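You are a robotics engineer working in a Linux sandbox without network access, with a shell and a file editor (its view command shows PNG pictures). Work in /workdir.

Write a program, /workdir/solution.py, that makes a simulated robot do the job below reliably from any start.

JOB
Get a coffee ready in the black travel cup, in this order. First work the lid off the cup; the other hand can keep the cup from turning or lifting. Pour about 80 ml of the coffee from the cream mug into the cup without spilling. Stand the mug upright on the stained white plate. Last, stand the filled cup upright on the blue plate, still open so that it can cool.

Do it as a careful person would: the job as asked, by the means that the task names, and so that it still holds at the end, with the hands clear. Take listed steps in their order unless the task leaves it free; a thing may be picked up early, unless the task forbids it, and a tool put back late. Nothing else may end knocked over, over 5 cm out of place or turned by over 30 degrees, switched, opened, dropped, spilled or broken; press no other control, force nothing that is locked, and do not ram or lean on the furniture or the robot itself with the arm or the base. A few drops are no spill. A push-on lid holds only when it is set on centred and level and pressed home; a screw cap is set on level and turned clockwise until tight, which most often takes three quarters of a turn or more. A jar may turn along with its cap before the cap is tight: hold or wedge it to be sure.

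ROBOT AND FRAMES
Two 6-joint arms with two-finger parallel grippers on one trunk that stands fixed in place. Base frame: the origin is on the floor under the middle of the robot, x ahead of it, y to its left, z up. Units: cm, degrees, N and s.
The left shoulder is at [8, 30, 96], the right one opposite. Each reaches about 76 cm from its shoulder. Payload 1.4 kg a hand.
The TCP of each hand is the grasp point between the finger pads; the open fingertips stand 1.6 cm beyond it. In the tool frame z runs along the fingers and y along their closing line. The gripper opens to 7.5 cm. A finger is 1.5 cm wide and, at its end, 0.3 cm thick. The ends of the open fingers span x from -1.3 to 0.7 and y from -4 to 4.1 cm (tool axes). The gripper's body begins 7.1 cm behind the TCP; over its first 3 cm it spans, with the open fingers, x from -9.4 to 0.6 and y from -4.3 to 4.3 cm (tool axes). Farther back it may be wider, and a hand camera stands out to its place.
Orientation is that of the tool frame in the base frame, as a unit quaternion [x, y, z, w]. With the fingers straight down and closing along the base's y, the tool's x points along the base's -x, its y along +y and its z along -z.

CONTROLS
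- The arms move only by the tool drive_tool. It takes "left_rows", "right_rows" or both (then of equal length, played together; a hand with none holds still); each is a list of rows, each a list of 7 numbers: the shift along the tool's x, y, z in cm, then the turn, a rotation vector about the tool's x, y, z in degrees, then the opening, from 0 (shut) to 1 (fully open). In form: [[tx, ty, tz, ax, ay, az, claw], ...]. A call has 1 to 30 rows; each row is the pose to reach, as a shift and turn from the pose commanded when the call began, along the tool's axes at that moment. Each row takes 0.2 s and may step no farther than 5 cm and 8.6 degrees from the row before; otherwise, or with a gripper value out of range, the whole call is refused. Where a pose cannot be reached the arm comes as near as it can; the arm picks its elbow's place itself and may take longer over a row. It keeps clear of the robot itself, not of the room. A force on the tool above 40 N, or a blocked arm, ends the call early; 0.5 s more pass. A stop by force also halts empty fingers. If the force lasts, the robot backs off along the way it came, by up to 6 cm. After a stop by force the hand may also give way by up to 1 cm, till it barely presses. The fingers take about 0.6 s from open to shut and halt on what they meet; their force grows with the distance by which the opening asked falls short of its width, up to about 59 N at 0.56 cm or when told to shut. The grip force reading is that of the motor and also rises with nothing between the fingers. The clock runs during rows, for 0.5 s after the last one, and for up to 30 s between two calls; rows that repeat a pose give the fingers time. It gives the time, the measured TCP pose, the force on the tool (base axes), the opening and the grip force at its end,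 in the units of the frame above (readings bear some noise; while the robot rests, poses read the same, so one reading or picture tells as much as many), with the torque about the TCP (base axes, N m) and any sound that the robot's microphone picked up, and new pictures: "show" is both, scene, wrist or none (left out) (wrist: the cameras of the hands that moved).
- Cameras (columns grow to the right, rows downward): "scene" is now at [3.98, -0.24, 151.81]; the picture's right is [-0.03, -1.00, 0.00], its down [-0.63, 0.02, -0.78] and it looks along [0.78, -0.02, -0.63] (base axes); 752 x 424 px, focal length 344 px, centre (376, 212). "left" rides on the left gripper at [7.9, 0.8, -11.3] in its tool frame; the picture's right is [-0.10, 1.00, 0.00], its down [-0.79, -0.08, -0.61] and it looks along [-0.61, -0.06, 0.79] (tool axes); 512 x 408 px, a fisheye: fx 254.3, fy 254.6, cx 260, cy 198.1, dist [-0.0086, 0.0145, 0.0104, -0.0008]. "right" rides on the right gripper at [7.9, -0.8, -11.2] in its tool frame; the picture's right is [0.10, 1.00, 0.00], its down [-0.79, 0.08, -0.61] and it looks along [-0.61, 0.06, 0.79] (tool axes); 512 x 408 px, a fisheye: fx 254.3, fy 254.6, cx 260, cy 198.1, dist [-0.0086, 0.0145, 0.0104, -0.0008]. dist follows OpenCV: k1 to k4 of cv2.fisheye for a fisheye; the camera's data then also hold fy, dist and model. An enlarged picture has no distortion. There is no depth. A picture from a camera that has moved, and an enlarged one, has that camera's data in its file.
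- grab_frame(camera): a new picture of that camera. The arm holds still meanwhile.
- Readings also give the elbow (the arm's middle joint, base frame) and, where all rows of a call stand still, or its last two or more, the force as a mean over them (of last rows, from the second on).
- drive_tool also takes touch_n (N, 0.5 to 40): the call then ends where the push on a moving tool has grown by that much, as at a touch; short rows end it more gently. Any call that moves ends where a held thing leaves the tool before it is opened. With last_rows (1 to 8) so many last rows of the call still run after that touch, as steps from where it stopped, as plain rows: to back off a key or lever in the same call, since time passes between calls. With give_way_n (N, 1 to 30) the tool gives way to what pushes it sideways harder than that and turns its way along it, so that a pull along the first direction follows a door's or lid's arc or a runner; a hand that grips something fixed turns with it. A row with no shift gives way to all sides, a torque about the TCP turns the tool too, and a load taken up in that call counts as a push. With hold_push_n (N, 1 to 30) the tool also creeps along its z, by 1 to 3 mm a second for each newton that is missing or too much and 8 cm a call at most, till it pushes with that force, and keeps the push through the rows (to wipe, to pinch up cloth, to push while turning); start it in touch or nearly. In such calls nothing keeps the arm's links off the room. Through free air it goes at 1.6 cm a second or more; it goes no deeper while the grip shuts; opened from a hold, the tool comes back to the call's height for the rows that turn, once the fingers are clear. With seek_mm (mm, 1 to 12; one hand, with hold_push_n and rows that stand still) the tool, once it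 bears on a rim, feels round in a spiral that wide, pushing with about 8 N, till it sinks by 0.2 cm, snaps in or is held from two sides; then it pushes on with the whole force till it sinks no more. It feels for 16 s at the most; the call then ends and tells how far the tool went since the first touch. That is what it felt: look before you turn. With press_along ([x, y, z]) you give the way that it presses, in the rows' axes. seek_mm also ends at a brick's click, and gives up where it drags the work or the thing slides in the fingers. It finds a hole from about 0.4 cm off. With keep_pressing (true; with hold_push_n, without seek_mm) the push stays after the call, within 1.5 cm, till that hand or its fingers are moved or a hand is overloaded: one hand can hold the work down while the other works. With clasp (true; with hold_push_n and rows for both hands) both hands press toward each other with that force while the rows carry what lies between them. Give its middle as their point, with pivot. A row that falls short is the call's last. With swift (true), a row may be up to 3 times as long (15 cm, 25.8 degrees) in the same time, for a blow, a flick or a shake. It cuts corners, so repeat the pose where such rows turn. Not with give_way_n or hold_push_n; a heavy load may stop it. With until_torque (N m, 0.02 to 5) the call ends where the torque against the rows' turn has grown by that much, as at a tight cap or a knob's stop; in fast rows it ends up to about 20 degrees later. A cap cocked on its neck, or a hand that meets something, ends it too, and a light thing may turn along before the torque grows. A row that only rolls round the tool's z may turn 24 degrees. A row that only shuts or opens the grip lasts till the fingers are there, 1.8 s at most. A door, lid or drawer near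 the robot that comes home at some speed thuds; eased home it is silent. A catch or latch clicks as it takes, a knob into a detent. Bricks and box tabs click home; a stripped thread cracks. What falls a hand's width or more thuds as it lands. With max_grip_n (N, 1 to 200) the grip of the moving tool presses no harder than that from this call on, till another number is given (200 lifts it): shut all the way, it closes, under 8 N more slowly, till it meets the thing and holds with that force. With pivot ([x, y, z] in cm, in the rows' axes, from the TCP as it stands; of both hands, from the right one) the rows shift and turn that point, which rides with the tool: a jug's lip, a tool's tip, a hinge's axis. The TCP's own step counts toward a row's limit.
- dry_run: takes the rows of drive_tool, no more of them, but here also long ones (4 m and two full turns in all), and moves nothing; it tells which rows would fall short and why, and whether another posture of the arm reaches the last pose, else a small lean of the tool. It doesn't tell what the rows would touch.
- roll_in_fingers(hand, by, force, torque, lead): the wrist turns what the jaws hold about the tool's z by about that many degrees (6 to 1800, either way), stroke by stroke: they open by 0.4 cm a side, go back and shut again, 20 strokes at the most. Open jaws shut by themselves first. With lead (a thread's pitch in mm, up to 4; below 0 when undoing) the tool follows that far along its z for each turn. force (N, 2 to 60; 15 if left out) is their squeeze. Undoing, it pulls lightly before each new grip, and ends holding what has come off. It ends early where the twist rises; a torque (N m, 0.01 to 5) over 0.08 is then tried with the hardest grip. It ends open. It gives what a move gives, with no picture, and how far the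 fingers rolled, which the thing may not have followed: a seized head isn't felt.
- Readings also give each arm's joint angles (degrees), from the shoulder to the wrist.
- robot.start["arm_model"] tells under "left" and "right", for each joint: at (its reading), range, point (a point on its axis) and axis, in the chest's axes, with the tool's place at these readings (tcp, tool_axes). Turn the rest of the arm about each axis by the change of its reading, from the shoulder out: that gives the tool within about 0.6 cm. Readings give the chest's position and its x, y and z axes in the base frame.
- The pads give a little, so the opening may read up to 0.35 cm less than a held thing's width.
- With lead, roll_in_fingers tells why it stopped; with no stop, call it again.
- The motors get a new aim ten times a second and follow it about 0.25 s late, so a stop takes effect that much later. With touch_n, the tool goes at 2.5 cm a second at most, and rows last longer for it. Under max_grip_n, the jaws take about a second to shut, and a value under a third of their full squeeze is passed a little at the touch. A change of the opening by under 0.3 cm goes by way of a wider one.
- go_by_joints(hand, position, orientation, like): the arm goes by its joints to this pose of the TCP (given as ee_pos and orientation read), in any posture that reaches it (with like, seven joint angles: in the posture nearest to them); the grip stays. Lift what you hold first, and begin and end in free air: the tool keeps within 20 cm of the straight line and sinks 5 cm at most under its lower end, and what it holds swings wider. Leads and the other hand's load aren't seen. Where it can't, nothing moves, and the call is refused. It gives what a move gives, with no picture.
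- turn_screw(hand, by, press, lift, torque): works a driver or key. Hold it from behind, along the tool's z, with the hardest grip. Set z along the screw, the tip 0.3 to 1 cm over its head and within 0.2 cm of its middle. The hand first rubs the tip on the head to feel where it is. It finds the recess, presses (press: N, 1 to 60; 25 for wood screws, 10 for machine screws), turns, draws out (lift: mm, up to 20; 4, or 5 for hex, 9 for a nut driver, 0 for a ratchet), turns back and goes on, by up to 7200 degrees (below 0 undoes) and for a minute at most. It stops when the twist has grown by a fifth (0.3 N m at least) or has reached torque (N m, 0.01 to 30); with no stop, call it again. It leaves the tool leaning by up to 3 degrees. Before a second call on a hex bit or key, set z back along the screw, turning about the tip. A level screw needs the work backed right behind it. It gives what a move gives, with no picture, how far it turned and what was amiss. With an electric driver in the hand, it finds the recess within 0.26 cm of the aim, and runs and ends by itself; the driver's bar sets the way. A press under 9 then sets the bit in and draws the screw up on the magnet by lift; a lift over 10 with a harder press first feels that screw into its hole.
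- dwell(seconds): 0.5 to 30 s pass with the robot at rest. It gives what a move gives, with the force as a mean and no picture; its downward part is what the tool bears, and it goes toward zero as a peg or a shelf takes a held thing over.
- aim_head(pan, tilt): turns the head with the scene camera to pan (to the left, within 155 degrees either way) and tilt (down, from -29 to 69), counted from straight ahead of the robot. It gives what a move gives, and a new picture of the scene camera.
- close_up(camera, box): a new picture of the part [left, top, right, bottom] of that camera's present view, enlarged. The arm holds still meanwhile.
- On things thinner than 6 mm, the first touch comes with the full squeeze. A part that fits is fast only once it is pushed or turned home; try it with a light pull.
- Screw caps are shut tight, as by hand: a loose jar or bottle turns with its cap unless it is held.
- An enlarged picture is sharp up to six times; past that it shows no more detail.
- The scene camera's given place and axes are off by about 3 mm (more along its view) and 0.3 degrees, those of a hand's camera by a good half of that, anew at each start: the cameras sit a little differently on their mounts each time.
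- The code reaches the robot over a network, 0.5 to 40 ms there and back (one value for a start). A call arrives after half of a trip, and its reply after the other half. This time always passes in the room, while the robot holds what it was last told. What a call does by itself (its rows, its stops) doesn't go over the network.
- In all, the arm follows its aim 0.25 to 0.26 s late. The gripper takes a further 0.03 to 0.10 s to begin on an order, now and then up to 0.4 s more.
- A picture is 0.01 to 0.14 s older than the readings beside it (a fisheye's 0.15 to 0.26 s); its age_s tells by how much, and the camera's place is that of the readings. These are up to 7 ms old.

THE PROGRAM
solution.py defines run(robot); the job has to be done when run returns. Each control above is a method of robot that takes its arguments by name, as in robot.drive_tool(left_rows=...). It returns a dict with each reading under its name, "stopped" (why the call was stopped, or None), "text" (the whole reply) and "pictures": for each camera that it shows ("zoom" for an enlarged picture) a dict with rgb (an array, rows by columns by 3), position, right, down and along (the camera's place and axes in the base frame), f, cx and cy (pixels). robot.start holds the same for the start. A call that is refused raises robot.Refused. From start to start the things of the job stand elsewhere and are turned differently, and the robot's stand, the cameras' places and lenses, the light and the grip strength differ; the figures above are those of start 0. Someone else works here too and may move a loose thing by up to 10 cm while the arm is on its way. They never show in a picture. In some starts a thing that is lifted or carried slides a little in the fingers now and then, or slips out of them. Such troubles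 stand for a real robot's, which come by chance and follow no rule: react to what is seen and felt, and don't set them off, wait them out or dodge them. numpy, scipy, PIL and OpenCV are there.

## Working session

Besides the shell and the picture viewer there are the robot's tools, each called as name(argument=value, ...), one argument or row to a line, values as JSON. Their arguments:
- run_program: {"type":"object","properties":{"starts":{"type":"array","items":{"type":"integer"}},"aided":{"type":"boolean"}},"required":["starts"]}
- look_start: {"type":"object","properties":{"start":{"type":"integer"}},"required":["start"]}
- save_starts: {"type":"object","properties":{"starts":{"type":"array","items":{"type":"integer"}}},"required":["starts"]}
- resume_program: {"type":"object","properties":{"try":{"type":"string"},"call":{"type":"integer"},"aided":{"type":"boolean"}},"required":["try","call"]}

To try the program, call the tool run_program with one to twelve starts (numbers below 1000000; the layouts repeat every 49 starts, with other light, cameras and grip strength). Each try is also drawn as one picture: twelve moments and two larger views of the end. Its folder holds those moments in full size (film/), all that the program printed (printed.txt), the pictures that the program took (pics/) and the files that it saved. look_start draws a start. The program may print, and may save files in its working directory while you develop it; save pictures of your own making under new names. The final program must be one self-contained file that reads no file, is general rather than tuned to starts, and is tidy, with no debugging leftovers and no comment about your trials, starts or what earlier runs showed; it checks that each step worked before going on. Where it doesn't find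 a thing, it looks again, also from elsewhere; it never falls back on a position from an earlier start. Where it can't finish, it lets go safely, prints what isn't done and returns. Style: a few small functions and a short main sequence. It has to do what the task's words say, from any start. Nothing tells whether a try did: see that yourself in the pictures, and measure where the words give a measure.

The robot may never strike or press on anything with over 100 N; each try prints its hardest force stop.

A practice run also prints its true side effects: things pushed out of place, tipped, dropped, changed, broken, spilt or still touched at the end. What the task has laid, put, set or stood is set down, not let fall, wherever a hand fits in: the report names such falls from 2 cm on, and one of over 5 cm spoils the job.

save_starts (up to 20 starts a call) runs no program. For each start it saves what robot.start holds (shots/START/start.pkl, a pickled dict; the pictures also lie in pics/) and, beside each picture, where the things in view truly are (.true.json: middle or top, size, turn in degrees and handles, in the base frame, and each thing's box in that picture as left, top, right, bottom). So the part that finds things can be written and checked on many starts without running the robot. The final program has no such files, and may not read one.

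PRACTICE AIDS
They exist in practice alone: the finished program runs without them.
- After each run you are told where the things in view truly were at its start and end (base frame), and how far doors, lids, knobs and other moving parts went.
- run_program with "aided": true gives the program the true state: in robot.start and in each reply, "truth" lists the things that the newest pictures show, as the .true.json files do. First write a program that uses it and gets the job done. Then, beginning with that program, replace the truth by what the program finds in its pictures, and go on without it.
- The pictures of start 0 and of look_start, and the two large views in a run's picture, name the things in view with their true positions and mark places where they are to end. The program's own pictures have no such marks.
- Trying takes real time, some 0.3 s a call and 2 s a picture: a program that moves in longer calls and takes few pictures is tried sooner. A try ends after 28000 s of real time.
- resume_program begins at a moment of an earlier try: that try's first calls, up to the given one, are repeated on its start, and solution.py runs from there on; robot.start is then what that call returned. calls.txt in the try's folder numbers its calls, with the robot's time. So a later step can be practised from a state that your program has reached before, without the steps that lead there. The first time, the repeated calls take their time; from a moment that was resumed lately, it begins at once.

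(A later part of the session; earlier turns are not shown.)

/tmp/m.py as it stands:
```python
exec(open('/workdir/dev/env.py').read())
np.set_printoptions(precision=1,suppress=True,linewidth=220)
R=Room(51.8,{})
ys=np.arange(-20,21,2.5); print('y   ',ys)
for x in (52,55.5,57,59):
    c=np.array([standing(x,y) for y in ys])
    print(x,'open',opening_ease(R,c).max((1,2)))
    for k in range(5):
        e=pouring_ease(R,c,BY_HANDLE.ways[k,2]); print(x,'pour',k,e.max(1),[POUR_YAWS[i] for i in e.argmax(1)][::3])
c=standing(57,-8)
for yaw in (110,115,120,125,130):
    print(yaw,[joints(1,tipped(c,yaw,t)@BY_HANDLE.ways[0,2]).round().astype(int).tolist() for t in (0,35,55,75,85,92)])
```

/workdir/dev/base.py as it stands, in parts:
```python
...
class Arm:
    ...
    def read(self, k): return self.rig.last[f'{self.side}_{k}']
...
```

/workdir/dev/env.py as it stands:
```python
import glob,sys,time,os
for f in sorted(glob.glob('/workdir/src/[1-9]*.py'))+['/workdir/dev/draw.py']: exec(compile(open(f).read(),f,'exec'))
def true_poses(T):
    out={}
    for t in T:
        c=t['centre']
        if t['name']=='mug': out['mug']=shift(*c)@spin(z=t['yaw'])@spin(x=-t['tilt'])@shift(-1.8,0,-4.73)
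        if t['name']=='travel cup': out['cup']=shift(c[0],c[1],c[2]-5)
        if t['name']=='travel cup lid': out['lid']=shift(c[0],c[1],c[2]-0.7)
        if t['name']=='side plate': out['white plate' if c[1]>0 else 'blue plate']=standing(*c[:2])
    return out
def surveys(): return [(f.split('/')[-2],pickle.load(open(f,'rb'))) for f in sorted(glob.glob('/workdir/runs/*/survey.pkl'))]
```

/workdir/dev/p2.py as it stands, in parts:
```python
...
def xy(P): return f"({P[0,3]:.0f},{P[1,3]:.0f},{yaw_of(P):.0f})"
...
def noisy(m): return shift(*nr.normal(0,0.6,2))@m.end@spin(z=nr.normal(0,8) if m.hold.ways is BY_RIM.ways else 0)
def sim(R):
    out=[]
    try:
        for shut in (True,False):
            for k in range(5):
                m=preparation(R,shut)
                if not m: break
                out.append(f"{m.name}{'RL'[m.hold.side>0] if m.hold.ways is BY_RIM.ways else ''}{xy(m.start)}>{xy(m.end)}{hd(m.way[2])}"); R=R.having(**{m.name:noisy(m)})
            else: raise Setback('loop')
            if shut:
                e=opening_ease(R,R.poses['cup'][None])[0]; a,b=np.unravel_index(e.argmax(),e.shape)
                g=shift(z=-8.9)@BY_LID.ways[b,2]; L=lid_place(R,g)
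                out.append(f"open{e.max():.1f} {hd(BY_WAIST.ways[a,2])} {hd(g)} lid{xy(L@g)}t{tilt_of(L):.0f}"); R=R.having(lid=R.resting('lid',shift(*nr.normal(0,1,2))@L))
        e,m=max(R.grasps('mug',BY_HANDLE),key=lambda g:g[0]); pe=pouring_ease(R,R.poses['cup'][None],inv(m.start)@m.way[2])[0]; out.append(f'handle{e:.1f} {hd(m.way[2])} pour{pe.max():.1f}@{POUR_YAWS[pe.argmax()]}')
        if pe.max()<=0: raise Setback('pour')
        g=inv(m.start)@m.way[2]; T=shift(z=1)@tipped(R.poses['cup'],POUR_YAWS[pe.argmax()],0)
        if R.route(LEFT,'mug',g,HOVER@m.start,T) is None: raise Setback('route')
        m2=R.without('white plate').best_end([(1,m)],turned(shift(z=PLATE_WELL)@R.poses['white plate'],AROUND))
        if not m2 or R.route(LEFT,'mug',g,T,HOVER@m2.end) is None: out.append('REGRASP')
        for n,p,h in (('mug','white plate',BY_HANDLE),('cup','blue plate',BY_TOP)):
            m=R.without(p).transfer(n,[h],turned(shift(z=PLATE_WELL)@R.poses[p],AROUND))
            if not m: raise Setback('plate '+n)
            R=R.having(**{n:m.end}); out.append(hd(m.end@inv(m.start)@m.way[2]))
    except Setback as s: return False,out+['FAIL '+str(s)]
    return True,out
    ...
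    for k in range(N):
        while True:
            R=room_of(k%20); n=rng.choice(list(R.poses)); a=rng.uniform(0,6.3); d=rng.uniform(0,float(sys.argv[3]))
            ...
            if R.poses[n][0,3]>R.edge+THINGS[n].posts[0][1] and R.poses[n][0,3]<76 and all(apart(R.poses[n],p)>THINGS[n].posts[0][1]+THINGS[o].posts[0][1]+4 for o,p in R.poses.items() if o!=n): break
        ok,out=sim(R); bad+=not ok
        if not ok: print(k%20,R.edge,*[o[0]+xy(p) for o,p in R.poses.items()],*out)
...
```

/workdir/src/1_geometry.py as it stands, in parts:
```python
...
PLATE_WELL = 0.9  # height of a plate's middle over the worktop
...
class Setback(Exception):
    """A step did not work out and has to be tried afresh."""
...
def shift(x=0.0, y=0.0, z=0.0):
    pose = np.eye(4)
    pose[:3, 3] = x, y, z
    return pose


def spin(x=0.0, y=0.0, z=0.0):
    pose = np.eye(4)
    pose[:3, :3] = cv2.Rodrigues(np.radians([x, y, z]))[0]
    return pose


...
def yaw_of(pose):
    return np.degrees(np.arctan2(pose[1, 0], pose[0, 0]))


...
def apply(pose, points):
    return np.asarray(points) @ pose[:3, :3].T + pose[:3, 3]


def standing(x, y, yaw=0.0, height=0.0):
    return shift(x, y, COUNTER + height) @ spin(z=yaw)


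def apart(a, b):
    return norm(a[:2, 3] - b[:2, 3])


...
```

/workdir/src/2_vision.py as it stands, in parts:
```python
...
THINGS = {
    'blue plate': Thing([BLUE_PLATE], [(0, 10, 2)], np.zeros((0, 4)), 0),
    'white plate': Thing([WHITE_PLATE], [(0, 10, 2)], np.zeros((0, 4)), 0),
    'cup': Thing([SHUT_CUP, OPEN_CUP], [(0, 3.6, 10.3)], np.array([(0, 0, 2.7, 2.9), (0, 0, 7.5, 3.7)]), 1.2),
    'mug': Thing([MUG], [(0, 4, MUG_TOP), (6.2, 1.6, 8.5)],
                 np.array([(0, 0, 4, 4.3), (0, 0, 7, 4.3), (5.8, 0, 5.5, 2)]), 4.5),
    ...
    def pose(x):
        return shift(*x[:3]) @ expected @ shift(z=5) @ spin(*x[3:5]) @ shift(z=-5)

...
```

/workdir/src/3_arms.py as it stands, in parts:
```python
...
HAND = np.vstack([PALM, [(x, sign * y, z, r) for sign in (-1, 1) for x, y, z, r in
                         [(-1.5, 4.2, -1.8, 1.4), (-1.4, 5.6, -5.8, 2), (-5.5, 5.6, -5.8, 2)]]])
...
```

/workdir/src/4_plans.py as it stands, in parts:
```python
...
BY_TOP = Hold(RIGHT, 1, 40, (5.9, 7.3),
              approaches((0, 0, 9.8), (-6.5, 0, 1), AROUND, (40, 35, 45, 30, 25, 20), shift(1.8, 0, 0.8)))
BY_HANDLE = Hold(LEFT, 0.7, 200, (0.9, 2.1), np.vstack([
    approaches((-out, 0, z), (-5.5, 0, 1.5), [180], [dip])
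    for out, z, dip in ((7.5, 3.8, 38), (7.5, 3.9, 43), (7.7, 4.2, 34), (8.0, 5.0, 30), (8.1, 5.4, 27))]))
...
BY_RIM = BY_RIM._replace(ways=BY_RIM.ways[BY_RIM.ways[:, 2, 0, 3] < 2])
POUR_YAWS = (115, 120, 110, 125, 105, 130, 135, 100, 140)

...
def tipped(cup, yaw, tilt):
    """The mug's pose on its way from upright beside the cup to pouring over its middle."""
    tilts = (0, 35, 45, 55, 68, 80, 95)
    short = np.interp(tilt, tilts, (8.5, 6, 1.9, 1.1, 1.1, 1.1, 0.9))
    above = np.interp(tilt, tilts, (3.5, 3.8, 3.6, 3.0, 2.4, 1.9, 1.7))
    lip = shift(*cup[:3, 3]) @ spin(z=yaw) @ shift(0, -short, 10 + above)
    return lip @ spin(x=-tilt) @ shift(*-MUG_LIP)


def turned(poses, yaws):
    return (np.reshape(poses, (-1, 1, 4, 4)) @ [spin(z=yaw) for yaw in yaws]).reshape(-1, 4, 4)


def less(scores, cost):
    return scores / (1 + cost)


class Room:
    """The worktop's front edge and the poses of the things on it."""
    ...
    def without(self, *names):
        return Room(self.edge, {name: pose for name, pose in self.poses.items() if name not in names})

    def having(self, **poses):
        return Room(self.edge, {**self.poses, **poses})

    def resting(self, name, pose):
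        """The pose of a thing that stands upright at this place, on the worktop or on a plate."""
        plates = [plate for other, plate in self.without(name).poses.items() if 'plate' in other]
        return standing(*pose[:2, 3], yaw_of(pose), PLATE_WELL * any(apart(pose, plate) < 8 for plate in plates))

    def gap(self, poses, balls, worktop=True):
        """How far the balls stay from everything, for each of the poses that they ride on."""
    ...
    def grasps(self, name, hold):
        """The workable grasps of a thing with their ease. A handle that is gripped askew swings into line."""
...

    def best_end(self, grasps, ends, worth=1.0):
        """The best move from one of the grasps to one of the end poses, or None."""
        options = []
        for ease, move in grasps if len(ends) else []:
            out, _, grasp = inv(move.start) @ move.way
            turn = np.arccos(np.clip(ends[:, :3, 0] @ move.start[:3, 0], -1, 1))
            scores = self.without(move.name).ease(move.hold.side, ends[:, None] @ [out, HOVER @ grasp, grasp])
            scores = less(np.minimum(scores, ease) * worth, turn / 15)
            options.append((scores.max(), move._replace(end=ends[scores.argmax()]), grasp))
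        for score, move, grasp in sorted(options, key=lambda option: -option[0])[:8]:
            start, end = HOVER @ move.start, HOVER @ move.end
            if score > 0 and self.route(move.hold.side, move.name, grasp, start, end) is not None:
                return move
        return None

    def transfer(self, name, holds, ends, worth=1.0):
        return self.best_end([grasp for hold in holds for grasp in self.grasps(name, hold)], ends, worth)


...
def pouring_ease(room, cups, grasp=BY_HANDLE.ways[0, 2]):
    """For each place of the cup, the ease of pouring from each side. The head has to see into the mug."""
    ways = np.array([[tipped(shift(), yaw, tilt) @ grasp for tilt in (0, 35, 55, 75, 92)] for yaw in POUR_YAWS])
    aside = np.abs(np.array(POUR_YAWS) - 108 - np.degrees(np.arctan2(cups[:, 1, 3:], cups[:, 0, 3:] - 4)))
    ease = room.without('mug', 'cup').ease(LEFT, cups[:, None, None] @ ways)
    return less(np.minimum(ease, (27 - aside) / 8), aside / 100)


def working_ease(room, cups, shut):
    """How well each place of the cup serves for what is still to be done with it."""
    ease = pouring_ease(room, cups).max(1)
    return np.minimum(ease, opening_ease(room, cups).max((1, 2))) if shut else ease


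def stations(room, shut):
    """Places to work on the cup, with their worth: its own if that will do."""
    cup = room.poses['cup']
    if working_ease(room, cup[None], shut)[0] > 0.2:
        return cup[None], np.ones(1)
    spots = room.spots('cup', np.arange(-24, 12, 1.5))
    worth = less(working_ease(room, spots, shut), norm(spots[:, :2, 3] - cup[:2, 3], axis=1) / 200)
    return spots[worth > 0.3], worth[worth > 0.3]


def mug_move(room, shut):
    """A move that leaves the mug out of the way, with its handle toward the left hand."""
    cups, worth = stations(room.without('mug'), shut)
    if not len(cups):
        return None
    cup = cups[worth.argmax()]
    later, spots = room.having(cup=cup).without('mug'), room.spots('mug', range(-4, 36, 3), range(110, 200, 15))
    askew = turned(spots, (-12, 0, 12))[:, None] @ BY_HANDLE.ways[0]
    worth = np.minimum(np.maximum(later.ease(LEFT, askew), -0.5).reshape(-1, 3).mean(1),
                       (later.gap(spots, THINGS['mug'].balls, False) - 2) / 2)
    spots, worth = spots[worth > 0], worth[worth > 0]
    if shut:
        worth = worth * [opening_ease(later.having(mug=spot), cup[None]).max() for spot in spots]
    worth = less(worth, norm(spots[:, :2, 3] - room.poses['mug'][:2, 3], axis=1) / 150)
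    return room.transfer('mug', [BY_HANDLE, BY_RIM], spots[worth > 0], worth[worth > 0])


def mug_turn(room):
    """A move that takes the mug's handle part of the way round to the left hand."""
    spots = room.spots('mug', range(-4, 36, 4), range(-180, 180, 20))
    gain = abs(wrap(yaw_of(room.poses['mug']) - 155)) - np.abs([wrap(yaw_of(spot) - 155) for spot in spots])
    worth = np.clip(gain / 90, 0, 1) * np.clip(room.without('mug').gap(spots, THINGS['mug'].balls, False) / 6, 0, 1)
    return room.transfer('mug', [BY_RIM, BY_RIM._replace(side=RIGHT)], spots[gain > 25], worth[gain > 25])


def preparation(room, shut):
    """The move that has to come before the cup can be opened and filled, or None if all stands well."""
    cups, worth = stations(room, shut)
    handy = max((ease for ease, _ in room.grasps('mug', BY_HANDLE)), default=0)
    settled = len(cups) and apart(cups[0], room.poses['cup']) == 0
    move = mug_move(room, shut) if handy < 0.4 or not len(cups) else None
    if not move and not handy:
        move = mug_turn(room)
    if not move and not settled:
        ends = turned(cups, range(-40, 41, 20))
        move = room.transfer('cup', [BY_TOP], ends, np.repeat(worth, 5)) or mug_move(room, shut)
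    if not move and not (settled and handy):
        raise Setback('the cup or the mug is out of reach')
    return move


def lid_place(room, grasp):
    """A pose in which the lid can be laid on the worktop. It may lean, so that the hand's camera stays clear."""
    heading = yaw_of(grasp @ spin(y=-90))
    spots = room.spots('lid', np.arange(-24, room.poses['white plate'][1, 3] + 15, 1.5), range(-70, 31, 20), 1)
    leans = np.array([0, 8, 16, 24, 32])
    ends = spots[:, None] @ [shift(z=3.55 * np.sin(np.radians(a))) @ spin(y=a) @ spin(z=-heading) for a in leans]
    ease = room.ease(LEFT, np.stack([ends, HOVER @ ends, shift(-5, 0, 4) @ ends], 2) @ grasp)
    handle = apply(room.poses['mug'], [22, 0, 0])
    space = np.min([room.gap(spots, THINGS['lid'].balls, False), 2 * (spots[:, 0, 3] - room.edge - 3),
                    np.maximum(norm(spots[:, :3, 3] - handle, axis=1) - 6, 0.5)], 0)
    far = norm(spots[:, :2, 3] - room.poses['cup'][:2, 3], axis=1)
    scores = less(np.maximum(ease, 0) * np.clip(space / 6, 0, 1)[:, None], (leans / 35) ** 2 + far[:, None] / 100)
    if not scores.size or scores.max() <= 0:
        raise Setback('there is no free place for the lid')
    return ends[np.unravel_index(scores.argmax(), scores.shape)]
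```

```bash
cd /workdir; python - <<'E'
p='src/4_plans.py'; s=open(p).read()
s=s.replace("""    lip = shift(*cup[:3, 3]) @ spin(z=yaw) @ shift(0, -short, 10 + above)""","""    lip = shift(*cup[:3, 3]) @ spin(z=yaw + max(0, 42 - tilt)) @ shift(0, -short, 10 + above)""")
s=s.replace("POUR_YAWS = (115, 120, 110, 125, 105, 130, 135, 100, 140)","POUR_YAWS = np.arange(95, 141, 5)").replace("np.array(POUR_YAWS)","POUR_YAWS")
open(p,'w').write(s)
E
python /tmp/m.py | grep -v "pour [234]"; python dev/p2.py
```

```text
y    [-20.  -17.5 -15.  -12.5 -10.   -7.5  -5.   -2.5   0.    2.5   5.    7.5  10.   12.5  15.   17.5  20. ]
52 open [ 0.7  0.9  1.   1.   1.   1.   0.9  0.7  0.6  0.4  0.2  0.  -0.1 -0.1 -0.1 -0.1 -0.1]
52 pour 0 [0.2 0.5 0.9 0.9 1.  1.  1.  1.  1.  1.  1.  1.  1.  1.  1.  1.  1. ] [np.int64(110), np.int64(105), np.int64(100), np.int64(110), np.int64(120), np.int64(130)]
52 pour 1 [0.  0.3 0.7 0.9 0.9 1.  1.  1.  1.  1.  1.  1.  1.  1.  1.  1.  1. ] [np.int64(110), np.int64(110), np.int64(100), np.int64(110), np.int64(120), np.int64(130)]
55.5 open [ 0.2  0.5  0.7  0.8  0.7  0.6  0.5  0.3  0.2  0.  -0.1 -0.1 -0.1 -0.1 -0.1 -0.1 -0.1]
55.5 pour 0 [-0.1  0.1  0.4  0.7  0.9  0.9  1.   1.   1.   1.   1.   1.   1.   1.   1.   1.   1. ] [np.int64(110), np.int64(110), np.int64(105), np.int64(110), np.int64(120), np.int64(125)]
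55.5 pour 1 [-0.1 -0.   0.2  0.5  0.8  0.9  0.9  1.   1.   1.   1.   1.   1.   1.   1.   1.   1. ] [np.int64(110), np.int64(115), np.int64(110), np.int64(110), np.int64(120), np.int64(125)]
57 open [ 0.   0.2  0.6  0.7  0.5  0.4  0.3  0.2  0.  -0.1 -0.1 -0.1 -0.1 -0.1 -0.1 -0.1 -0.1]
57 pour 0 [-0.1  0.   0.3  0.6  0.8  0.9  0.9  1.   1.   1.   1.   1.   1.   1.   1.   1.   1. ] [np.int64(115), np.int64(115), np.int64(110), np.int64(110), np.int64(120), np.int64(125)]
57 pour 1 [-0.1 -0.1 -0.   0.2  0.5  0.8  0.9  1.   1.   1.   1.   1.   1.   1.   1.   1.   1. ] [np.int64(115), np.int64(115), np.int64(115), np.int64(110), np.int64(120), np.int64(125)]
59 open [-0.1  0.   0.2  0.4  0.3  0.2  0.1 -0.  -0.1 -0.1 -0.1 -0.1 -0.1 -0.1 -0.1 -0.1 -0.1]
59 pour 0 [-0.1 -0.1 -0.   0.2  0.5  0.8  0.9  0.9  1.   1.   1.   1.   1.   1.   1.   1.   1. ] [np.int64(115), np.int64(120), np.int64(115), np.int64(110), np.int64(120), np.int64(125)]
59 pour 1 [-0.1 -0.1 -0.1  0.   0.3  0.6  0.9  0.9  0.9  1.   1.   1.   1.   1.   1.   1.   1. ] [np.int64(115), np.int64(120), np.int64(120), np.int64(115), np.int64(120), np.int64(125)]
110 [[-25, 27, 81, 20, -3, 2], [-23, 42, 58, 22, -13, 50], [-28, 31, 82, -2, -9, 64], [-30, 29, 95, -25, -3, 78], [-31, 30, 100, -36, -1, 86], [-32, 31, 102, -44, 0, 92]]
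115 [[-27, 25, 84, 19, 3, -2], [-24, 38, 64, 19, -8, 46], [-30, 29, 85, -3, -2, 62], [-32, 28, 96, -25, 4, 77], [-33, 29, 101, -37, 6, 86], [-34, 30, 103, -45, 7, 92]]
120 [[-29, 23, 87, 18, 9, -7], [-26, 35, 69, 16, -3, 43], [-32, 28, 87, -4, 4, 60], [-34, 27, 97, -25, 11, 76], [-35, 29, 102, -37, 13, 85], [-36, 30, 104, -45, 14, 92]]
125 [[-31, 22, 89, 19, 14, -12], [-27, 32, 73, 15, 3, 40], [-34, 27, 88, -4, 11, 57], [-36, 27, 98, -25, 18, 75], [-38, 28, 102, -37, 20, 85], [-38, 30, 104, -45, 21, 92]]
130 [[-34, 21, 89, 21, 20, -17], [-29, 30, 76, 14, 9, 37], [-36, 27, 88, -3, 17, 54], [-39, 27, 97, -25, 25, 74], [-40, 29, 101, -36, 28, 84], [-40, 30, 103, -45, 28, 92]]
0 mugL(57,5,62)>(62,8,140)h-78/d25 cup(61,-12,0)>(57,-10,0)h0/d35 open0.7 h84/d42 h-70/d20 lid(57,50,150)t16 handle1.0 h-37/d38 pour0.8@115 h-40/d38 h-10/d30 1.2
1 mugL(53,7,81)>(54,14,170)h-79/d35 cup(62,-15,0)>(50,-10,0)h-10/d35 open1.0 h88/d46 h-70/d25 lid(46,3,170)t16 handle1.0 h-8/d38 pour1.0@95 h-10/d38 h-30/d40 1.5
2 mugL(37,20,36)>(38,20,125)h-64/d50 cup(60,-2,0)>(45,2,0)h10/d30 open0.9 h102/d46 h-95/d25 lid(37,-9,170)t16 handle1.0 h-55/d38 pour1.0@110 h-30/d38 h-10/d40 1.3
3 mugL(50,9,-129)>(54,14,-175)h11/d45 cup(64,-13,0)>(50,-6,0)h10/d35 open0.8 h94/d46 h-70/d25 lid(42,3,150)t16 handle1.0 h13/d38 pour1.0@100 h10/d38 h-20/d40 1.3
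4 mugL(49,8,-5)>(42,8,110)h-85/d25 open0.3 h84/d46 h-75/d25 lid(44,-13,150)t16 handle1.0 h-53/d38 pour0.9@110 h-50/d38 h-10/d40 1.4
5 mugL(57,13,-148)>(52,11,155)h2/d40 open1.0 h100/d46 h-65/d25 lid(44,-16,170)t8 handle1.0 h-20/d38 pour1.0@105 h-20/d38 h-20/d40 0.7
6 cup(63,6,0)>(42,2,0)h30/d20 mugL(47,14,-136)>(44,17,-175)h-26/d50 open0.3 h110/d46 h-50/d25 lid(42,53,150)t16 handle1.0 h4/d38 pour1.0@110 h-0/d38 h-10/d40 1.7
7 mug(73,0,176)>(64,2,170)h-4/d27 open1.0 h82/d46 h-75/d20 lid(52,11,150)t16 handle1.0 h-10/d38 pour0.9@105 h-10/d38 h-10/d25 0.9
8 cup(61,3,0)>(42,-4,0)h40/d25 open0.7 h104/d46 h-50/d35 lid(42,47,150)t16 handle1.0 h-15/d38 pour1.0@100 h-20/d38 h-20/d40 0.3
9 mugL(41,9,72)>(52,17,155)h-78/d50 cup(60,1,0)>(44,4,0)h20/d30 open0.9 h106/d42 h-65/d25 lid(42,-8,-170)t8 handle1.0 h-34/d34 pour1.0@115 h-30/d38 h0/d40 0.8
10 mugL(58,5,-94)>(52,8,-175)h16/d30 open1.0 h94/d46 h-65/d30 lid(42,-19,170)t0 handle1.0 h-3/d38 pour1.0@95 h0/d38 h-30/d40 0.3
11 mugL(42,12,-70)>(48,14,170)h40/d30 cup(61,8,0)>(42,2,0)h50/d20 open1.0 h106/d46 h-55/d25 lid(42,-13,130)t16 handle1.0 h-4/d30 pour1.0@110 h0/d30 h-10/d40 0.7
12 mugL(67,12,65)>(52,20,140)h-45/d25 open0.4 h96/d46 h-65/d25 lid(52,54,150)t16 handle1.0 h-38/d38 pour1.0@110 h-40/d38 h10/d40 0.8
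13 mugL(51,14,-138)>(44,23,-175)h-18/d50 cup(48,-1,0)>(42,8,0)h10/d40 open0.7 h108/d46 h-45/d25 lid(42,-6,-170)t16 handle1.0 h1/d38 pour1.0@120 h-0/d38 h10/d40 1.2
14 mug(75,7,159)>(70,8,170)h-21/d30 cup(60,-9,0)>(57,-10,0)h20/d40 open0.6 h82/d46 h-70/d20 lid(57,2,150)t8 handle1.0 h-10/d38 pour0.8@115 h-10/d38 h-10/d35 1.3
15 mugL(41,6,-36)>(38,0,-140)h14/d45 mugL(38,0,-141)>(50,11,155)h9/d45 mugL(49,12,137)>(50,11,155)h-43/d50 cup(59,0,0)>(41,2,0)h30/d30 open1.0 h106/d46 h-60/d30 lid(37,-13,110)t16 handle0.6 h-36/d43 pour1.0@110 h-40/d43 h-10/d40 2.2
16 cup(53,-15,0)>(42,-10,0)h-30/d40 open0.9 h96/d46 h-60/d35 lid(42,14,130)t16 handle1.0 h-6/d38 pour1.0@95 h-10/d38 h-30/d40 0.4
17 mugL(43,13,67)>(52,14,140)h-83/d35 cup(56,4,0)>(44,4,0)h50/d30 open1.0 h106/d46 h-60/d30 lid(44,-10,130)t16 handle0.9 h-41/d43 pour1.0@115 h-40/d43 h0/d40 0.8
18 mugL(54,11,20)>(52,17,125)h-80/d30 open0.5 h92/d38 h-60/d25 lid(52,-15,170)t0 handle1.0 h-61/d38 pour1.0@105 h-40/d38 h10/d20 0.8
19 mugL(48,3,-111)>(52,14,155)h29/d30 cup(60,-3,0)>(44,4,0)h20/d35 open1.0 h108/d46 h-75/d25 lid(44,-9,-170)t8 handle0.9 h-37/d43 pour1.0@115 h-40/d43 h0/d40 0.9
```

```bash
cd /workdir; python - <<'E'
p='src/4_plans.py'; s=open(p).read()
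a=s.index("def stations"); b=s.index("def mug_move")
s=s[:a]+'''def stations(room, shut):
    """Places to work on the cup, with their worth: its own, unless others are clearly better."""
    cup = room.poses['cup'][None]
    own = working_ease(room, cup, shut)
    if own[0] < 0.55:
        spots = room.spots('cup', np.arange(-24, 12, 1.5))
        worth = less(working_ease(room, spots, shut), norm((spots - cup)[:, :2, 3], axis=1) / 200)
        better = worth > max(own[0], 0) + 0.25
        if better.any():
            return spots[better], worth[better]
    return cup[own > 0.15], own[own > 0.15]


'''+s[b:]
a=s.index("def preparation"); b=s.index("def lid_place")
s=s[:a]+'''def preparation(room, shut):
    """A move that makes the cup easier to open and to fill, or None."""
    cups, worth = stations(room, shut)
    handy = max((ease for ease, _ in room.grasps('mug', BY_HANDLE)), default=0)
    move = mug_move(room, shut) if handy < 0.4 or not len(cups) else None
    if not move and not handy:
        move = mug_turn(room)
    if not move and len(cups) and apart(cups[0], room.poses['cup']):
        ends = turned(cups, range(-40, 41, 20))
        move = room.transfer('cup', [BY_TOP], ends, np.repeat(worth, 5)) or mug_move(room, shut)
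    return move


'''+s[b:]
s=s.replace("np.clip(space / 6, 0, 1)[:, None], (leans / 35) ** 2 + far[:, None] / 100)","np.clip(space / 5, 0, 1)[:, None], (leans / 35) ** 2 + far[:, None] / 40)")
open(p,'w').write(s)
p='dev/p2.py'; s=open(p).read()
s=s.replace("                g=shift(z=-8.9)","                if e.max()<=0: raise Setback('open')\n                g=shift(z=-8.9)").replace("        e,m=max(R.grasps","        if not R.grasps('mug',BY_HANDLE): raise Setback('handle')\n        e,m=max(R.grasps")
open(p,'w').write(s)
E
(timeout 500 python dev/p2.py 1 120 10 > /tmp/r1.txt &) ; python dev/p2.py | cut -c1-150; timeout 450 python dev/p2.py 2 100 4; sleep 30; cat /tmp/r1.txt
```

```text
0 mugL(57,5,62)>(62,8,140)h-78/d25 cup(61,-12,0)>(57,-10,0)h0/d35 open0.7 h84/d42 h-70/d20 lid(57,50,150)t16 handle1.0 h-37/d38 pour0.8@115 h-40/d38 h
1 mugL(53,7,81)>(54,14,170)h-79/d35 cup(62,-15,0)>(50,-10,0)h-10/d35 open1.0 h88/d46 h-70/d25 lid(46,2,170)t16 handle1.0 h-8/d38 pour1.0@95 h-10/d38 h
2 mugL(37,20,36)>(38,20,125)h-64/d50 cup(60,-2,0)>(45,2,0)h10/d30 open0.9 h102/d46 h-95/d25 lid(37,-9,170)t16 handle1.0 h-55/d38 pour1.0@110 h-30/d38 
3 mugL(50,9,-129)>(54,14,-175)h11/d45 cup(64,-13,0)>(50,-6,0)h10/d35 open0.8 h94/d46 h-70/d25 lid(42,3,150)t16 handle1.0 h13/d38 pour1.0@100 h10/d38 h
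4 mugL(49,8,-5)>(46,17,125)h-85/d25 cup(56,-8,0)>(46,-2,0)h-10/d40 open1.0 h100/d46 h-60/d30 lid(42,-15,170)t8 handle1.0 h-38/d34 pour1.0@105 h-40/d38
5 mugL(57,13,-148)>(52,11,155)h2/d40 open1.0 h100/d46 h-60/d25 lid(42,-16,130)t16 handle1.0 h-38/d43 pour1.0@105 h-40/d43 h-20/d40 0.5
6 cup(63,6,0)>(42,2,0)h30/d20 mugL(47,14,-136)>(48,20,155)h14/d50 cup(41,1,0)>(42,8,0)h10/d40 open0.9 h110/d42 h-50/d25 lid(42,-6,-170)t8 handle1.0 h-
7 mug(73,0,176)>(64,2,170)h-4/d27 open1.0 h82/d46 h-75/d20 lid(52,-4,150)t8 handle1.0 h-10/d38 pour0.9@105 h-10/d38 h-10/d25 0.6
8 cup(61,3,0)>(42,-4,0)h40/d25 open0.8 h104/d46 h-50/d30 lid(42,47,150)t16 handle1.0 h-15/d38 pour1.0@100 h-20/d38 h-20/d40 0.3
9 mugL(41,9,72)>(52,17,155)h-78/d50 cup(60,1,0)>(44,4,0)h20/d30 open1.0 h106/d46 h-65/d25 lid(42,-8,-170)t8 handle1.0 h-28/d34 pour1.0@115 h-30/d38 h0
10 mugL(58,5,-94)>(52,8,-175)h16/d30 open1.0 h94/d46 h-65/d30 lid(42,-19,170)t0 handle1.0 h7/d38 pour1.0@95 h10/d38 h-30/d40 0.4
11 mugL(42,12,-70)>(48,14,170)h40/d30 cup(61,8,0)>(42,2,0)h50/d20 open1.0 h106/d46 h-55/d25 lid(42,-13,130)t16 handle1.0 h-12/d38 pour1.0@110 h-10/d38
12 mugL(67,12,65)>(52,20,140)h-45/d25 open0.4 h96/d46 h-65/d25 lid(52,54,150)t16 handle1.0 h-41/d38 pour1.0@110 h-40/d38 h10/d40 1.1
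13 mugL(51,14,-138)>(44,23,-175)h-18/d50 cup(48,-1,0)>(42,8,0)h10/d40 open0.7 h108/d46 h-45/d30 lid(42,-6,-170)t16 handle1.0 h-5/d38 pour1.0@120 h0/d3
14 mug(75,7,159)>(70,8,170)h-21/d30 cup(60,-9,0)>(57,-10,0)h20/d40 open0.5 h82/d42 h-70/d20 lid(57,2,150)t8 handle1.0 h-10/d38 pour0.8@115 h-10/d38 h-
15 mugL(41,6,-36)>(38,0,-140)h14/d45 mugL(38,-1,-141)>(50,11,155)h9/d45 cup(59,0,0)>(41,2,0)h40/d30 open1.0 h106/d46 h-55/d25 lid(39,-11,-170)t8 handl
16 cup(53,-15,0)>(42,-10,0)h-30/d40 open0.9 h96/d46 h-60/d30 lid(42,14,130)t16 handle1.0 h-6/d38 pour1.0@95 h-10/d38 h-30/d40 0.3
17 mugL(43,13,67)>(52,14,140)h-83/d35 cup(56,4,0)>(44,4,0)h60/d30 open1.0 h106/d46 h-65/d25 lid(44,-10,170)t16 handle0.9 h-46/d43 pour1.0@115 h-50/d43
18 mugL(54,11,20)>(52,17,125)h-80/d30 cup(54,-2,0)>(52,-9,0)h0/d40 open1.0 h88/d46 h-70/d25 lid(52,2,130)t16 handle1.0 h-51/d38 pour1.0@100 h-40/d38 h
19 mugL(48,3,-111)>(52,14,155)h29/d30 cup(60,-3,0)>(42,4,0)h20/d35 open1.0 h108/d46 h-55/d25 lid(42,-9,-170)t8 handle0.4 h-21/d27 pour1.0@115 h-20/d27
15 31.8 c(60,0,0) m(41,6,119) w(43,27,0) b(50,-28,0) cup(60,0,0)>(51,0,40)h40/d30 cup(52,0,40)>(51,0,40)h70/d35 cup(52,0,40)>(51,0,40)h70/d35 cup(51,0,40)>(51,0,40)h80/d30 cup(51,-0,40)>(51,0,40)h70/d40 FAIL loop
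15 31.8 c(59,0,0) m(41,6,76) w(42,25,0) b(50,-28,0) cup(59,0,0)>(51,0,40)h40/d30 cup(52,-0,40)>(51,0,40)h70/d35 cup(51,1,40)>(51,0,40)h80/d30 cup(51,-2,40)>(51,0,40)h70/d40 cup(50,0,40)>(51,0,40)h80/d30 FAIL loop
bad 2 of 100
12 46.8 c(51,2,0) m(74,17,65) w(58,39,0) b(62,-20,0) open0.4 h96/d46 h-90/d25 lid(54,17,150)t16 FAIL handle
15 31.8 c(61,-0,0) m(41,6,138) w(43,27,0) b(50,-28,0) cup(61,-0,0)>(51,0,40)h30/d30 cup(50,-0,40)>(51,0,40)h80/d30 cup(51,0,40)>(51,0,40)h80/d30 cup(51,-1,40)>(51,0,40)h70/d40 cup(50,1,40)>(51,0,40)h80/d30 FAIL loop
6 36.8 c(65,9,0) m(47,14,16) w(49,38,0) b(52,-22,0) mugL(47,14,16)>(46,20,140)h-84/d35 mug(47,19,147)>(48,20,155)h-33/d38 mug(48,19,155)>(48,20,155)h-25/d38 mug(48,20,155)>(48,20,155)h-25/d38 mug(49,19,155)>(48,20,155)h-25/d38 FAIL loop
15 31.8 c(65,-1,0) m(41,6,-146) w(43,27,0) b(50,-28,0) mugL(41,6,-146)>(50,11,155)h4/d50 mugL(51,10,158)>(50,11,155)h-22/d50 mugL(49,11,145)>(50,11,155)h-35/d50 mugL(51,10,153)>(50,11,155)h-27/d50 mugL(50,11,153)>(50,11,155)h-27/d50 FAIL loop
12 46.8 c(51,2,0) m(76,10,65) w(58,39,0) b(62,-20,0) open0.4 h96/d46 h-90/d25 lid(54,17,150)t16 FAIL handle
6 36.8 c(63,6,0) m(47,14,-41) w(49,38,0) b(55,-24,0) mugL(47,14,-41)>(42,4,-140)h29/d50 cup(63,6,0)>(52,0,40)h40/d25 cup(51,-0,40)>(52,0,40)h90/d30 cup(53,0,40)>(52,0,40)h80/d35 cup(52,-1,40)>(52,0,40)h90/d30 FAIL loop
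bad 6 of 120
```

```bash
cd /workdir; python - <<'E'
p='src/4_plans.py'; s=open(p).read()
s=s.replace("""        return standing(*pose[:2, 3], yaw_of(pose), PLATE_WELL * any(apart(pose, plate) < 8 for plate in plates))""",
"""        height = PLATE_WELL * any(apart(pose, plate) < 8 for plate in plates)
        return standing(*pose[:2, 3], yaw_of(pose) if name == 'mug' else 0, height)""")
s=s.replace("""        return self.best_end([grasp for hold in holds for grasp in self.grasps(name, hold)], ends, worth)
""","""        move = self.best_end([grasp for hold in holds for grasp in self.grasps(name, hold)], ends, worth)
        turn = abs(yaw_of(inv(move.start) @ move.end)) if move and name == 'mug' else 0
        return move if move and (apart(move.start, move.end) > 2.4 or turn > 15) else None
""")
open(p,'w').write(s)
p='dev/p2.py'; s=open(p).read()
s=s.replace("R=R.having(**{m.name:noisy(m)})","R=R.having(**{m.name:R.resting(m.name,noisy(m))})")
a=s.index("        while True:"); b=s.index("        ok,out=sim(R); bad")
s=s[:a]+'''        for _ in range(10000):
            U=rng.uniform; e=rng.choice([31.8,36.8,46.8,51.8],p=[.15,.4,.25,.2]); dy=rng.choice([21.5,26.5,31.5,31.5,36.5])
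            R=Room(e,{'cup':standing(e+U(3.7,28.4),dy+U(-40,-23)),'mug':standing(e+U(4,27),dy+U(-29,-12),U(-180,180)),'white plate':standing(e+U(9,16),dy+U(0,13)),'blue plate':standing(e+U(8,24),dy+U(-66,-49))})
            if norm(apply(R.poses['mug'],[7.2,0,0])[:2]-[8,30])>66 or any(norm(R.poses[n][:2,3]-[8,-30])>66 for n in ('cup','blue plate')): continue
            n=rng.choice(list(R.poses)); a=U(0,6.3); d=U(0,float(sys.argv[3]))
            R.poses[n]=shift(d*np.cos(a),d*np.sin(a))@R.poses[n]
            if R.poses[n][0,3]>R.edge+THINGS[n].posts[0][1]*0.8 and all(apart(q,p)>THINGS[n].posts[0][1]+THINGS[o].posts[0][1]+5 for o,p in R.poses.items() for n,q in R.poses.items() if o!=n): break
'''+s[b:]
open(p,'w').write(s)
E
(timeout 560 python dev/p2.py 1 200 0 > /tmp/r1.txt &) ; timeout 550 python dev/p2.py 2 200 0 | cut -c1-330; sleep 15; cut -c1-330 /tmp/r1.txt
```

```text
10 51.8 c(58,-5,0) m(76,8,-173) w(63,30,0) b(65,-23,0) FAIL open
5 46.8 c(53,-5,0) m(73,7,-152) w(59,30,0) b(64,-31,0) open0.7 h90/d46 h-80/d25 lid(54,8,150)t16 FAIL handle
12 46.8 c(56,-6,0) m(72,13,116) w(61,32,0) b(69,-23,0) cup(56,-6,0)>(52,-4,0)h0/d40 open0.9 h92/d46 h-85/d25 lid(54,9,150)t16 FAIL handle
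12 51.8 c(61,8,0) m(72,15,149) w(64,38,0) b(63,-26,0) FAIL open
15 51.8 c(62,-11,0) m(69,3,-121) w(63,38,0) b(70,-32,0) cup(62,-11,0)>(57,-10,0)h0/d35 open0.7 h82/d46 h-70/d20 lid(59,12,150)t16 FAIL handle
17 46.8 c(65,1,0) m(73,14,119) w(57,39,0) b(55,-24,0) cup(65,1,0)>(52,2,0)h10/d20 open0.4 h94/d46 h-90/d25 lid(54,15,150)t16 FAIL handle
1 51.8 c(66,-4,0) m(62,13,-20) w(67,34,0) b(69,-25,0) mugL(62,13,-20)>(58,12,60)h-60/d25 mugL(57,11,66)>(58,16,160)h-74/d30 FAIL open
13 46.8 c(55,8,0) m(71,17,101) w(58,41,0) b(60,-13,0) mugL(71,17,101)>(64,20,140)h-29/d25 FAIL open
3 51.8 c(62,-7,0) m(63,8,56) w(64,32,0) b(64,-29,0) mugL(63,8,56)>(58,12,140)h-64/d25 FAIL open
13 46.8 c(55,0,0) m(66,12,-69) w(57,43,0) b(59,-18,0) mugL(66,12,-69)>(52,16,-140)h1/d25 FAIL open
13 51.8 c(65,-6,0) m(64,16,-18) w(64,39,0) b(62,-27,0) mugL(64,16,-18)>(58,12,60)h-58/d25 mugL(58,10,51)>(58,16,140)h-69/d30 FAIL open
bad 11 of 200
15 51.8 c(59,0,0) m(68,11,-106) w(64,43,0) b(66,-26,0) mugL(68,11,-106)>(58,16,-160)h-6/d25 FAIL open
19 51.8 c(61,5,0) m(72,17,-127) w(67,37,0) b(64,-29,0) mugL(72,17,-127)>(58,20,-180)h3/d25 FAIL open
3 51.8 c(61,-1,0) m(72,16,-141) w(67,40,0) b(61,-20,0) FAIL open
5 51.8 c(57,2,0) m(73,6,130) w(62,42,0) b(63,-27,0) FAIL open
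9 46.8 c(53,-7,0) m(69,-7,139) w(62,22,0) b(64,-44,0) open0.9 h90/d46 h-80/d25 lid(52,36,130)t16 FAIL handle
13 51.8 c(60,2,0) m(56,17,-32) w(62,44,0) b(61,-29,0) mugL(56,17,-32)>(58,20,-120)h38/d30 mugL(57,19,-115)>(58,16,160)h35/d30 FAIL open
1 51.8 c(57,-6,0) m(70,-3,150) w(63,32,0) b(64,-35,0) open0.4 h86/d38 h-75/d25 lid(61,12,170)t16 FAIL handle
6 46.8 c(56,-3,0) m(70,-2,102) w(58,30,0) b(63,-41,0) cup(56,-3,0)>(52,-8,0)h10/d40 open1.0 h90/d46 h-85/d25 lid(54,6,150)t16 FAIL handle
6 51.8 c(63,-11,0) m(63,3,141) w(65,36,0) b(67,-30,0) FAIL open
17 46.8 c(55,-3,0) m(68,1,-165) w(59,26,0) b(65,-28,0) cup(55,-3,0)>(52,-4,0)h10/d40 open0.7 h90/d46 h-85/d25 lid(54,8,150)t16 FAIL handle
18 46.8 c(61,-1,0) m(73,6,-145) w(61,42,0) b(59,-34,0) cup(61,-1,0)>(52,-4,0)h20/d30 open0.8 h92/d46 h-85/d25 lid(54,9,150)t16 FAIL handle
0 46.8 c(61,-4,0) m(73,8,118) w(61,29,0) b(69,-33,0) cup(61,-4,0)>(52,-8,0)h0/d30 open0.9 h88/d46 h-80/d25 lid(54,6,150)t16 FAIL handle
bad 12 of 200
```

```bash
cd /workdir; cat > /tmp/fails.txt <<'E'
51.8 c(58,-5,0) m(76,8,-173) w(63,30,0) b(65,-23,0)
46.8 c(53,-5,0) m(73,7,-152) w(59,30,0) b(64,-31,0)
46.8 c(56,-6,0) m(72,13,116) w(61,32,0) b(69,-23,0)
51.8 c(61,8,0) m(72,15,149) w(64,38,0) b(63,-26,0)
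51.8 c(62,-11,0) m(69,3,-121) w(63,38,0) b(70,-32,0)
46.8 c(65,1,0) m(73,14,119) w(57,39,0) b(55,-24,0)
51.8 c(66,-4,0) m(62,13,-20) w(67,34,0) b(69,-25,0)
46.8 c(55,8,0) m(71,17,101) w(58,41,0) b(60,-13,0)
51.8 c(62,-7,0) m(63,8,56) w(64,32,0) b(64,-29,0)
46.8 c(55,0,0) m(66,12,-69) w(57,43,0) b(59,-18,0)
51.8 c(65,-6,0) m(64,16,-18) w(64,39,0) b(62,-27,0)
51.8 c(59,0,0) m(68,11,-106) w(64,43,0) b(66,-26,0)
51.8 c(61,5,0) m(72,17,-127) w(67,37,0) b(64,-29,0)
51.8 c(61,-1,0) m(72,16,-141) w(67,40,0) b(61,-20,0)
51.8 c(57,2,0) m(73,6,130) w(62,42,0) b(63,-27,0)
46.8 c(53,-7,0) m(69,-7,139) w(62,22,0) b(64,-44,0)
51.8 c(60,2,0) m(56,17,-32) w(62,44,0) b(61,-29,0)
51.8 c(57,-6,0) m(70,-3,150) w(63,32,0) b(64,-35,0)
46.8 c(56,-3,0) m(70,-2,102) w(58,30,0) b(63,-41,0)
51.8 c(63,-11,0) m(63,3,141) w(65,36,0) b(67,-30,0)
46.8 c(55,-3,0) m(68,1,-165) w(59,26,0) b(65,-28,0)
46.8 c(61,-1,0) m(73,6,-145) w(61,42,0) b(59,-34,0)
46.8 c(61,-4,0) m(73,8,118) w(61,29,0) b(69,-33,0)
E
cat > dev/p3.py <<'E'
import sys,re; A=sys.argv[1:]; sys.argv=['x','0','0','0']
exec(open('/workdir/dev/p2.py').read())
def parse(l):
    v=[eval(x) for x in re.findall(r'[cmwb](\([-\d,]+\))',l)[:4]]
    return Room(float(re.search(r'\d\d\.8',l)[0]),dict(zip(('cup','mug','white plate','blue plate'),[standing(*x) for x in v])))
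for l in open(A[0]):
    if '(' not in l: continue
    R=parse(l); ok,out=sim(R)
    if not ok:
        print(l.strip()[:62],*out)
        for name,Q in (('all',R),('nomug',R.without('mug')),('noblue',R.without('mug','blue plate'))):
            c,w=stations(Q,True); print('    ',name,len(c),len(c) and (xy(c[w.argmax()]),w.max().round(2)),end='')
        print(' cupgrasp',round(max([e for e,_ in R.grasps('cup',BY_TOP)],default=0),2))
E
python - <<'E'
p='/workdir/src/4_plans.py'; s=open(p).read()
s=s.replace("""    handle = apply(room.poses['mug'], [22, 0, 0])
    space = np.min([room.gap(spots, THINGS['lid'].balls, False), 2 * (spots[:, 0, 3] - room.edge - 3),
                    np.maximum(norm(spots[:, :3, 3] - handle, axis=1) - 6, 0.5)], 0)
""","""    to_handle = room.easiest('mug', BY_HANDLE).way
    space = np.min([room.gap(spots, THINGS['lid'].balls, False), 2 * (spots[:, 0, 3] - room.edge - 3),
                    [3 * Room(np.inf, {'lid': spot}).gap(to_handle, HAND).min() - 5 for spot in spots]], 0)
""")
s=s.replace('''    def best_end(''','''    def easiest(self, name, hold):
        grasps = self.grasps(name, hold)
        if not grasps:
            raise Setback(f'the {name} is out of reach')
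        return max(grasps, key=lambda grasp: grasp[0])[1]

    def best_end(''')
open(p,'w').write(s)
E
python dev/p3.py /tmp/fails.txt
```

```text
bad 0 of 0
51.8 c(58,-5,0) m(76,8,-173) w(63,30,0) b(65,-23,0) FAIL open
     all 0 0     nomug 0 0     noblue 5 ('(57,-12,0)', np.float64(0.64)) cupgrasp 1.0
46.8 c(53,-5,0) m(73,7,-152) w(59,30,0) b(64,-31,0) FAIL the mug is out of reach
     all 1 ('(53,-5,0)', np.float64(0.74))     nomug 1 ('(53,-5,0)', np.float64(0.74))     noblue 1 ('(53,-5,0)', np.float64(0.74)) cupgrasp 1.0
46.8 c(56,-6,0) m(72,13,116) w(61,32,0) b(69,-23,0) cup(56,-6,0)>(52,-4,0)h0/d40 FAIL the mug is out of reach
     all 21 ('(52,-4,0)', np.float64(0.79))     nomug 21 ('(52,-4,0)', np.float64(0.79))     noblue 13 ('(52,-8,0)', np.float64(0.96)) cupgrasp 1.0
51.8 c(61,8,0) m(72,15,149) w(64,38,0) b(63,-26,0) FAIL open
     all 0 0     nomug 0 0     noblue 9 ('(57,-12,0)', np.float64(0.6)) cupgrasp 0.85
51.8 c(62,-11,0) m(69,3,-121) w(63,38,0) b(70,-32,0) cup(62,-11,0)>(57,-10,0)h0/d35 FAIL the mug is out of reach
     all 10 ('(57,-10,0)', np.float64(0.57))     nomug 10 ('(57,-10,0)', np.float64(0.57))     noblue 9 ('(57,-12,0)', np.float64(0.65)) cupgrasp 1.0
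46.8 c(65,1,0) m(73,14,119) w(57,39,0) b(55,-24,0) cup(65,1,0)>(52,2,0)h10/d20 FAIL the mug is out of reach
     all 3 ('(52,2,0)', np.float64(0.35))     nomug 3 ('(52,2,0)', np.float64(0.35))     noblue 41 ('(52,-8,0)', np.float64(0.91)) cupgrasp 0.54
51.8 c(66,-4,0) m(62,13,-20) w(67,34,0) b(69,-25,0) mugL(62,13,-20)>(58,12,60)h-60/d25 mugL(57,12,63)>(58,12,160)h-77/d25 FAIL open
     all 0 0     nomug 0 0     noblue 10 ('(57,-12,0)', np.float64(0.62)) cupgrasp 0.73
46.8 c(55,8,0) m(71,17,101) w(58,41,0) b(60,-13,0) mugL(71,17,101)>(52,24,160)h-29/d25 FAIL open
     all 0 0     nomug 0 0     noblue 41 ('(52,-8,0)', np.float64(0.9)) cupgrasp 1.0
46.8 c(55,0,0) m(66,12,-69) w(57,43,0) b(59,-18,0) mugL(66,12,-69)>(52,16,-140)h1/d25 FAIL open
     all 0 0     nomug 0 0     noblue 28 ('(52,-8,0)', np.float64(0.94)) cupgrasp 1.0
51.8 c(65,-6,0) m(64,16,-18) w(64,39,0) b(62,-27,0) mugL(64,16,-18)>(58,12,60)h-58/d25 mugL(56,12,57)>(58,20,160)h-73/d30 FAIL open
     all 0 0     nomug 0 0     noblue 10 ('(57,-12,0)', np.float64(0.63)) cupgrasp 1.0
51.8 c(59,0,0) m(68,11,-106) w(64,43,0) b(66,-26,0) mugL(68,11,-106)>(58,16,-160)h-6/d25 FAIL open
     all 0 0     nomug 0 0     noblue 10 ('(57,-12,0)', np.float64(0.62)) cupgrasp 1.0
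51.8 c(61,5,0) m(72,17,-127) w(67,37,0) b(64,-29,0) mugL(72,17,-127)>(58,20,-180)h3/d25 FAIL open
     all 0 0     nomug 0 0     noblue 10 ('(57,-12,0)', np.float64(0.61)) cupgrasp 1.0
51.8 c(61,-1,0) m(72,16,-141) w(67,40,0) b(61,-20,0) mugL(72,16,-141)>(58,16,160)h-1/d25 FAIL open
     all 0 0     nomug 0 0     noblue 10 ('(57,-12,0)', np.float64(0.62)) cupgrasp 1.0
51.8 c(57,2,0) m(73,6,130) w(62,42,0) b(63,-27,0) FAIL open
     all 0 0     nomug 0 0     noblue 10 ('(57,-12,0)', np.float64(0.62)) cupgrasp 1.0
46.8 c(53,-7,0) m(69,-7,139) w(62,22,0) b(64,-44,0) FAIL the mug is out of reach
     all 1 ('(53,-7,0)', np.float64(0.91))     nomug 1 ('(53,-7,0)', np.float64(0.91))     noblue 1 ('(53,-7,0)', np.float64(0.91)) cupgrasp 1.0
51.8 c(60,2,0) m(56,17,-32) w(62,44,0) b(61,-29,0) mugL(56,17,-32)>(58,20,-120)h38/d30 FAIL open
     all 0 0     nomug 0 0     noblue 10 ('(57,-12,0)', np.float64(0.62)) cupgrasp 1.0
46.8 c(56,-3,0) m(70,-2,102) w(58,30,0) b(63,-41,0) cup(56,-3,0)>(52,-8,0)h10/d40 FAIL the mug is out of reach
     all 23 ('(52,-8,0)', np.float64(0.95))     nomug 23 ('(52,-8,0)', np.float64(0.95))     noblue 23 ('(52,-8,0)', np.float64(0.95)) cupgrasp 1.0
51.8 c(63,-11,0) m(63,3,141) w(65,36,0) b(67,-30,0) FAIL open
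     all 0 0     nomug 3 ('(57,-8,0)', np.float64(0.42))     noblue 10 ('(57,-12,0)', np.float64(0.64)) cupgrasp 1.0
46.8 c(55,-3,0) m(68,1,-165) w(59,26,0) b(65,-28,0) cup(55,-3,0)>(52,-4,0)h10/d40 FAIL the mug is out of reach
     all 4 ('(52,-4,0)', np.float64(0.73))     nomug 4 ('(52,-4,0)', np.float64(0.73))     noblue 13 ('(52,-8,0)', np.float64(0.95)) cupgrasp 1.0
46.8 c(61,-1,0) m(73,6,-145) w(61,42,0) b(59,-34,0) cup(61,-1,0)>(52,-4,0)h20/d30 FAIL the mug is out of reach
     all 24 ('(52,-4,0)', np.float64(0.84))     nomug 24 ('(52,-4,0)', np.float64(0.84))     noblue 41 ('(52,-8,0)', np.float64(0.92)) cupgrasp 1.0
46.8 c(61,-4,0) m(73,8,118) w(61,29,0) b(69,-33,0) cup(61,-4,0)>(52,-8,0)h10/d30 FAIL the mug is out of reach
     all 41 ('(52,-8,0)', np.float64(0.93))     nomug 41 ('(52,-8,0)', np.float64(0.93))     noblue 41 ('(52,-8,0)', np.float64(0.93)) cupgrasp 1.0
```

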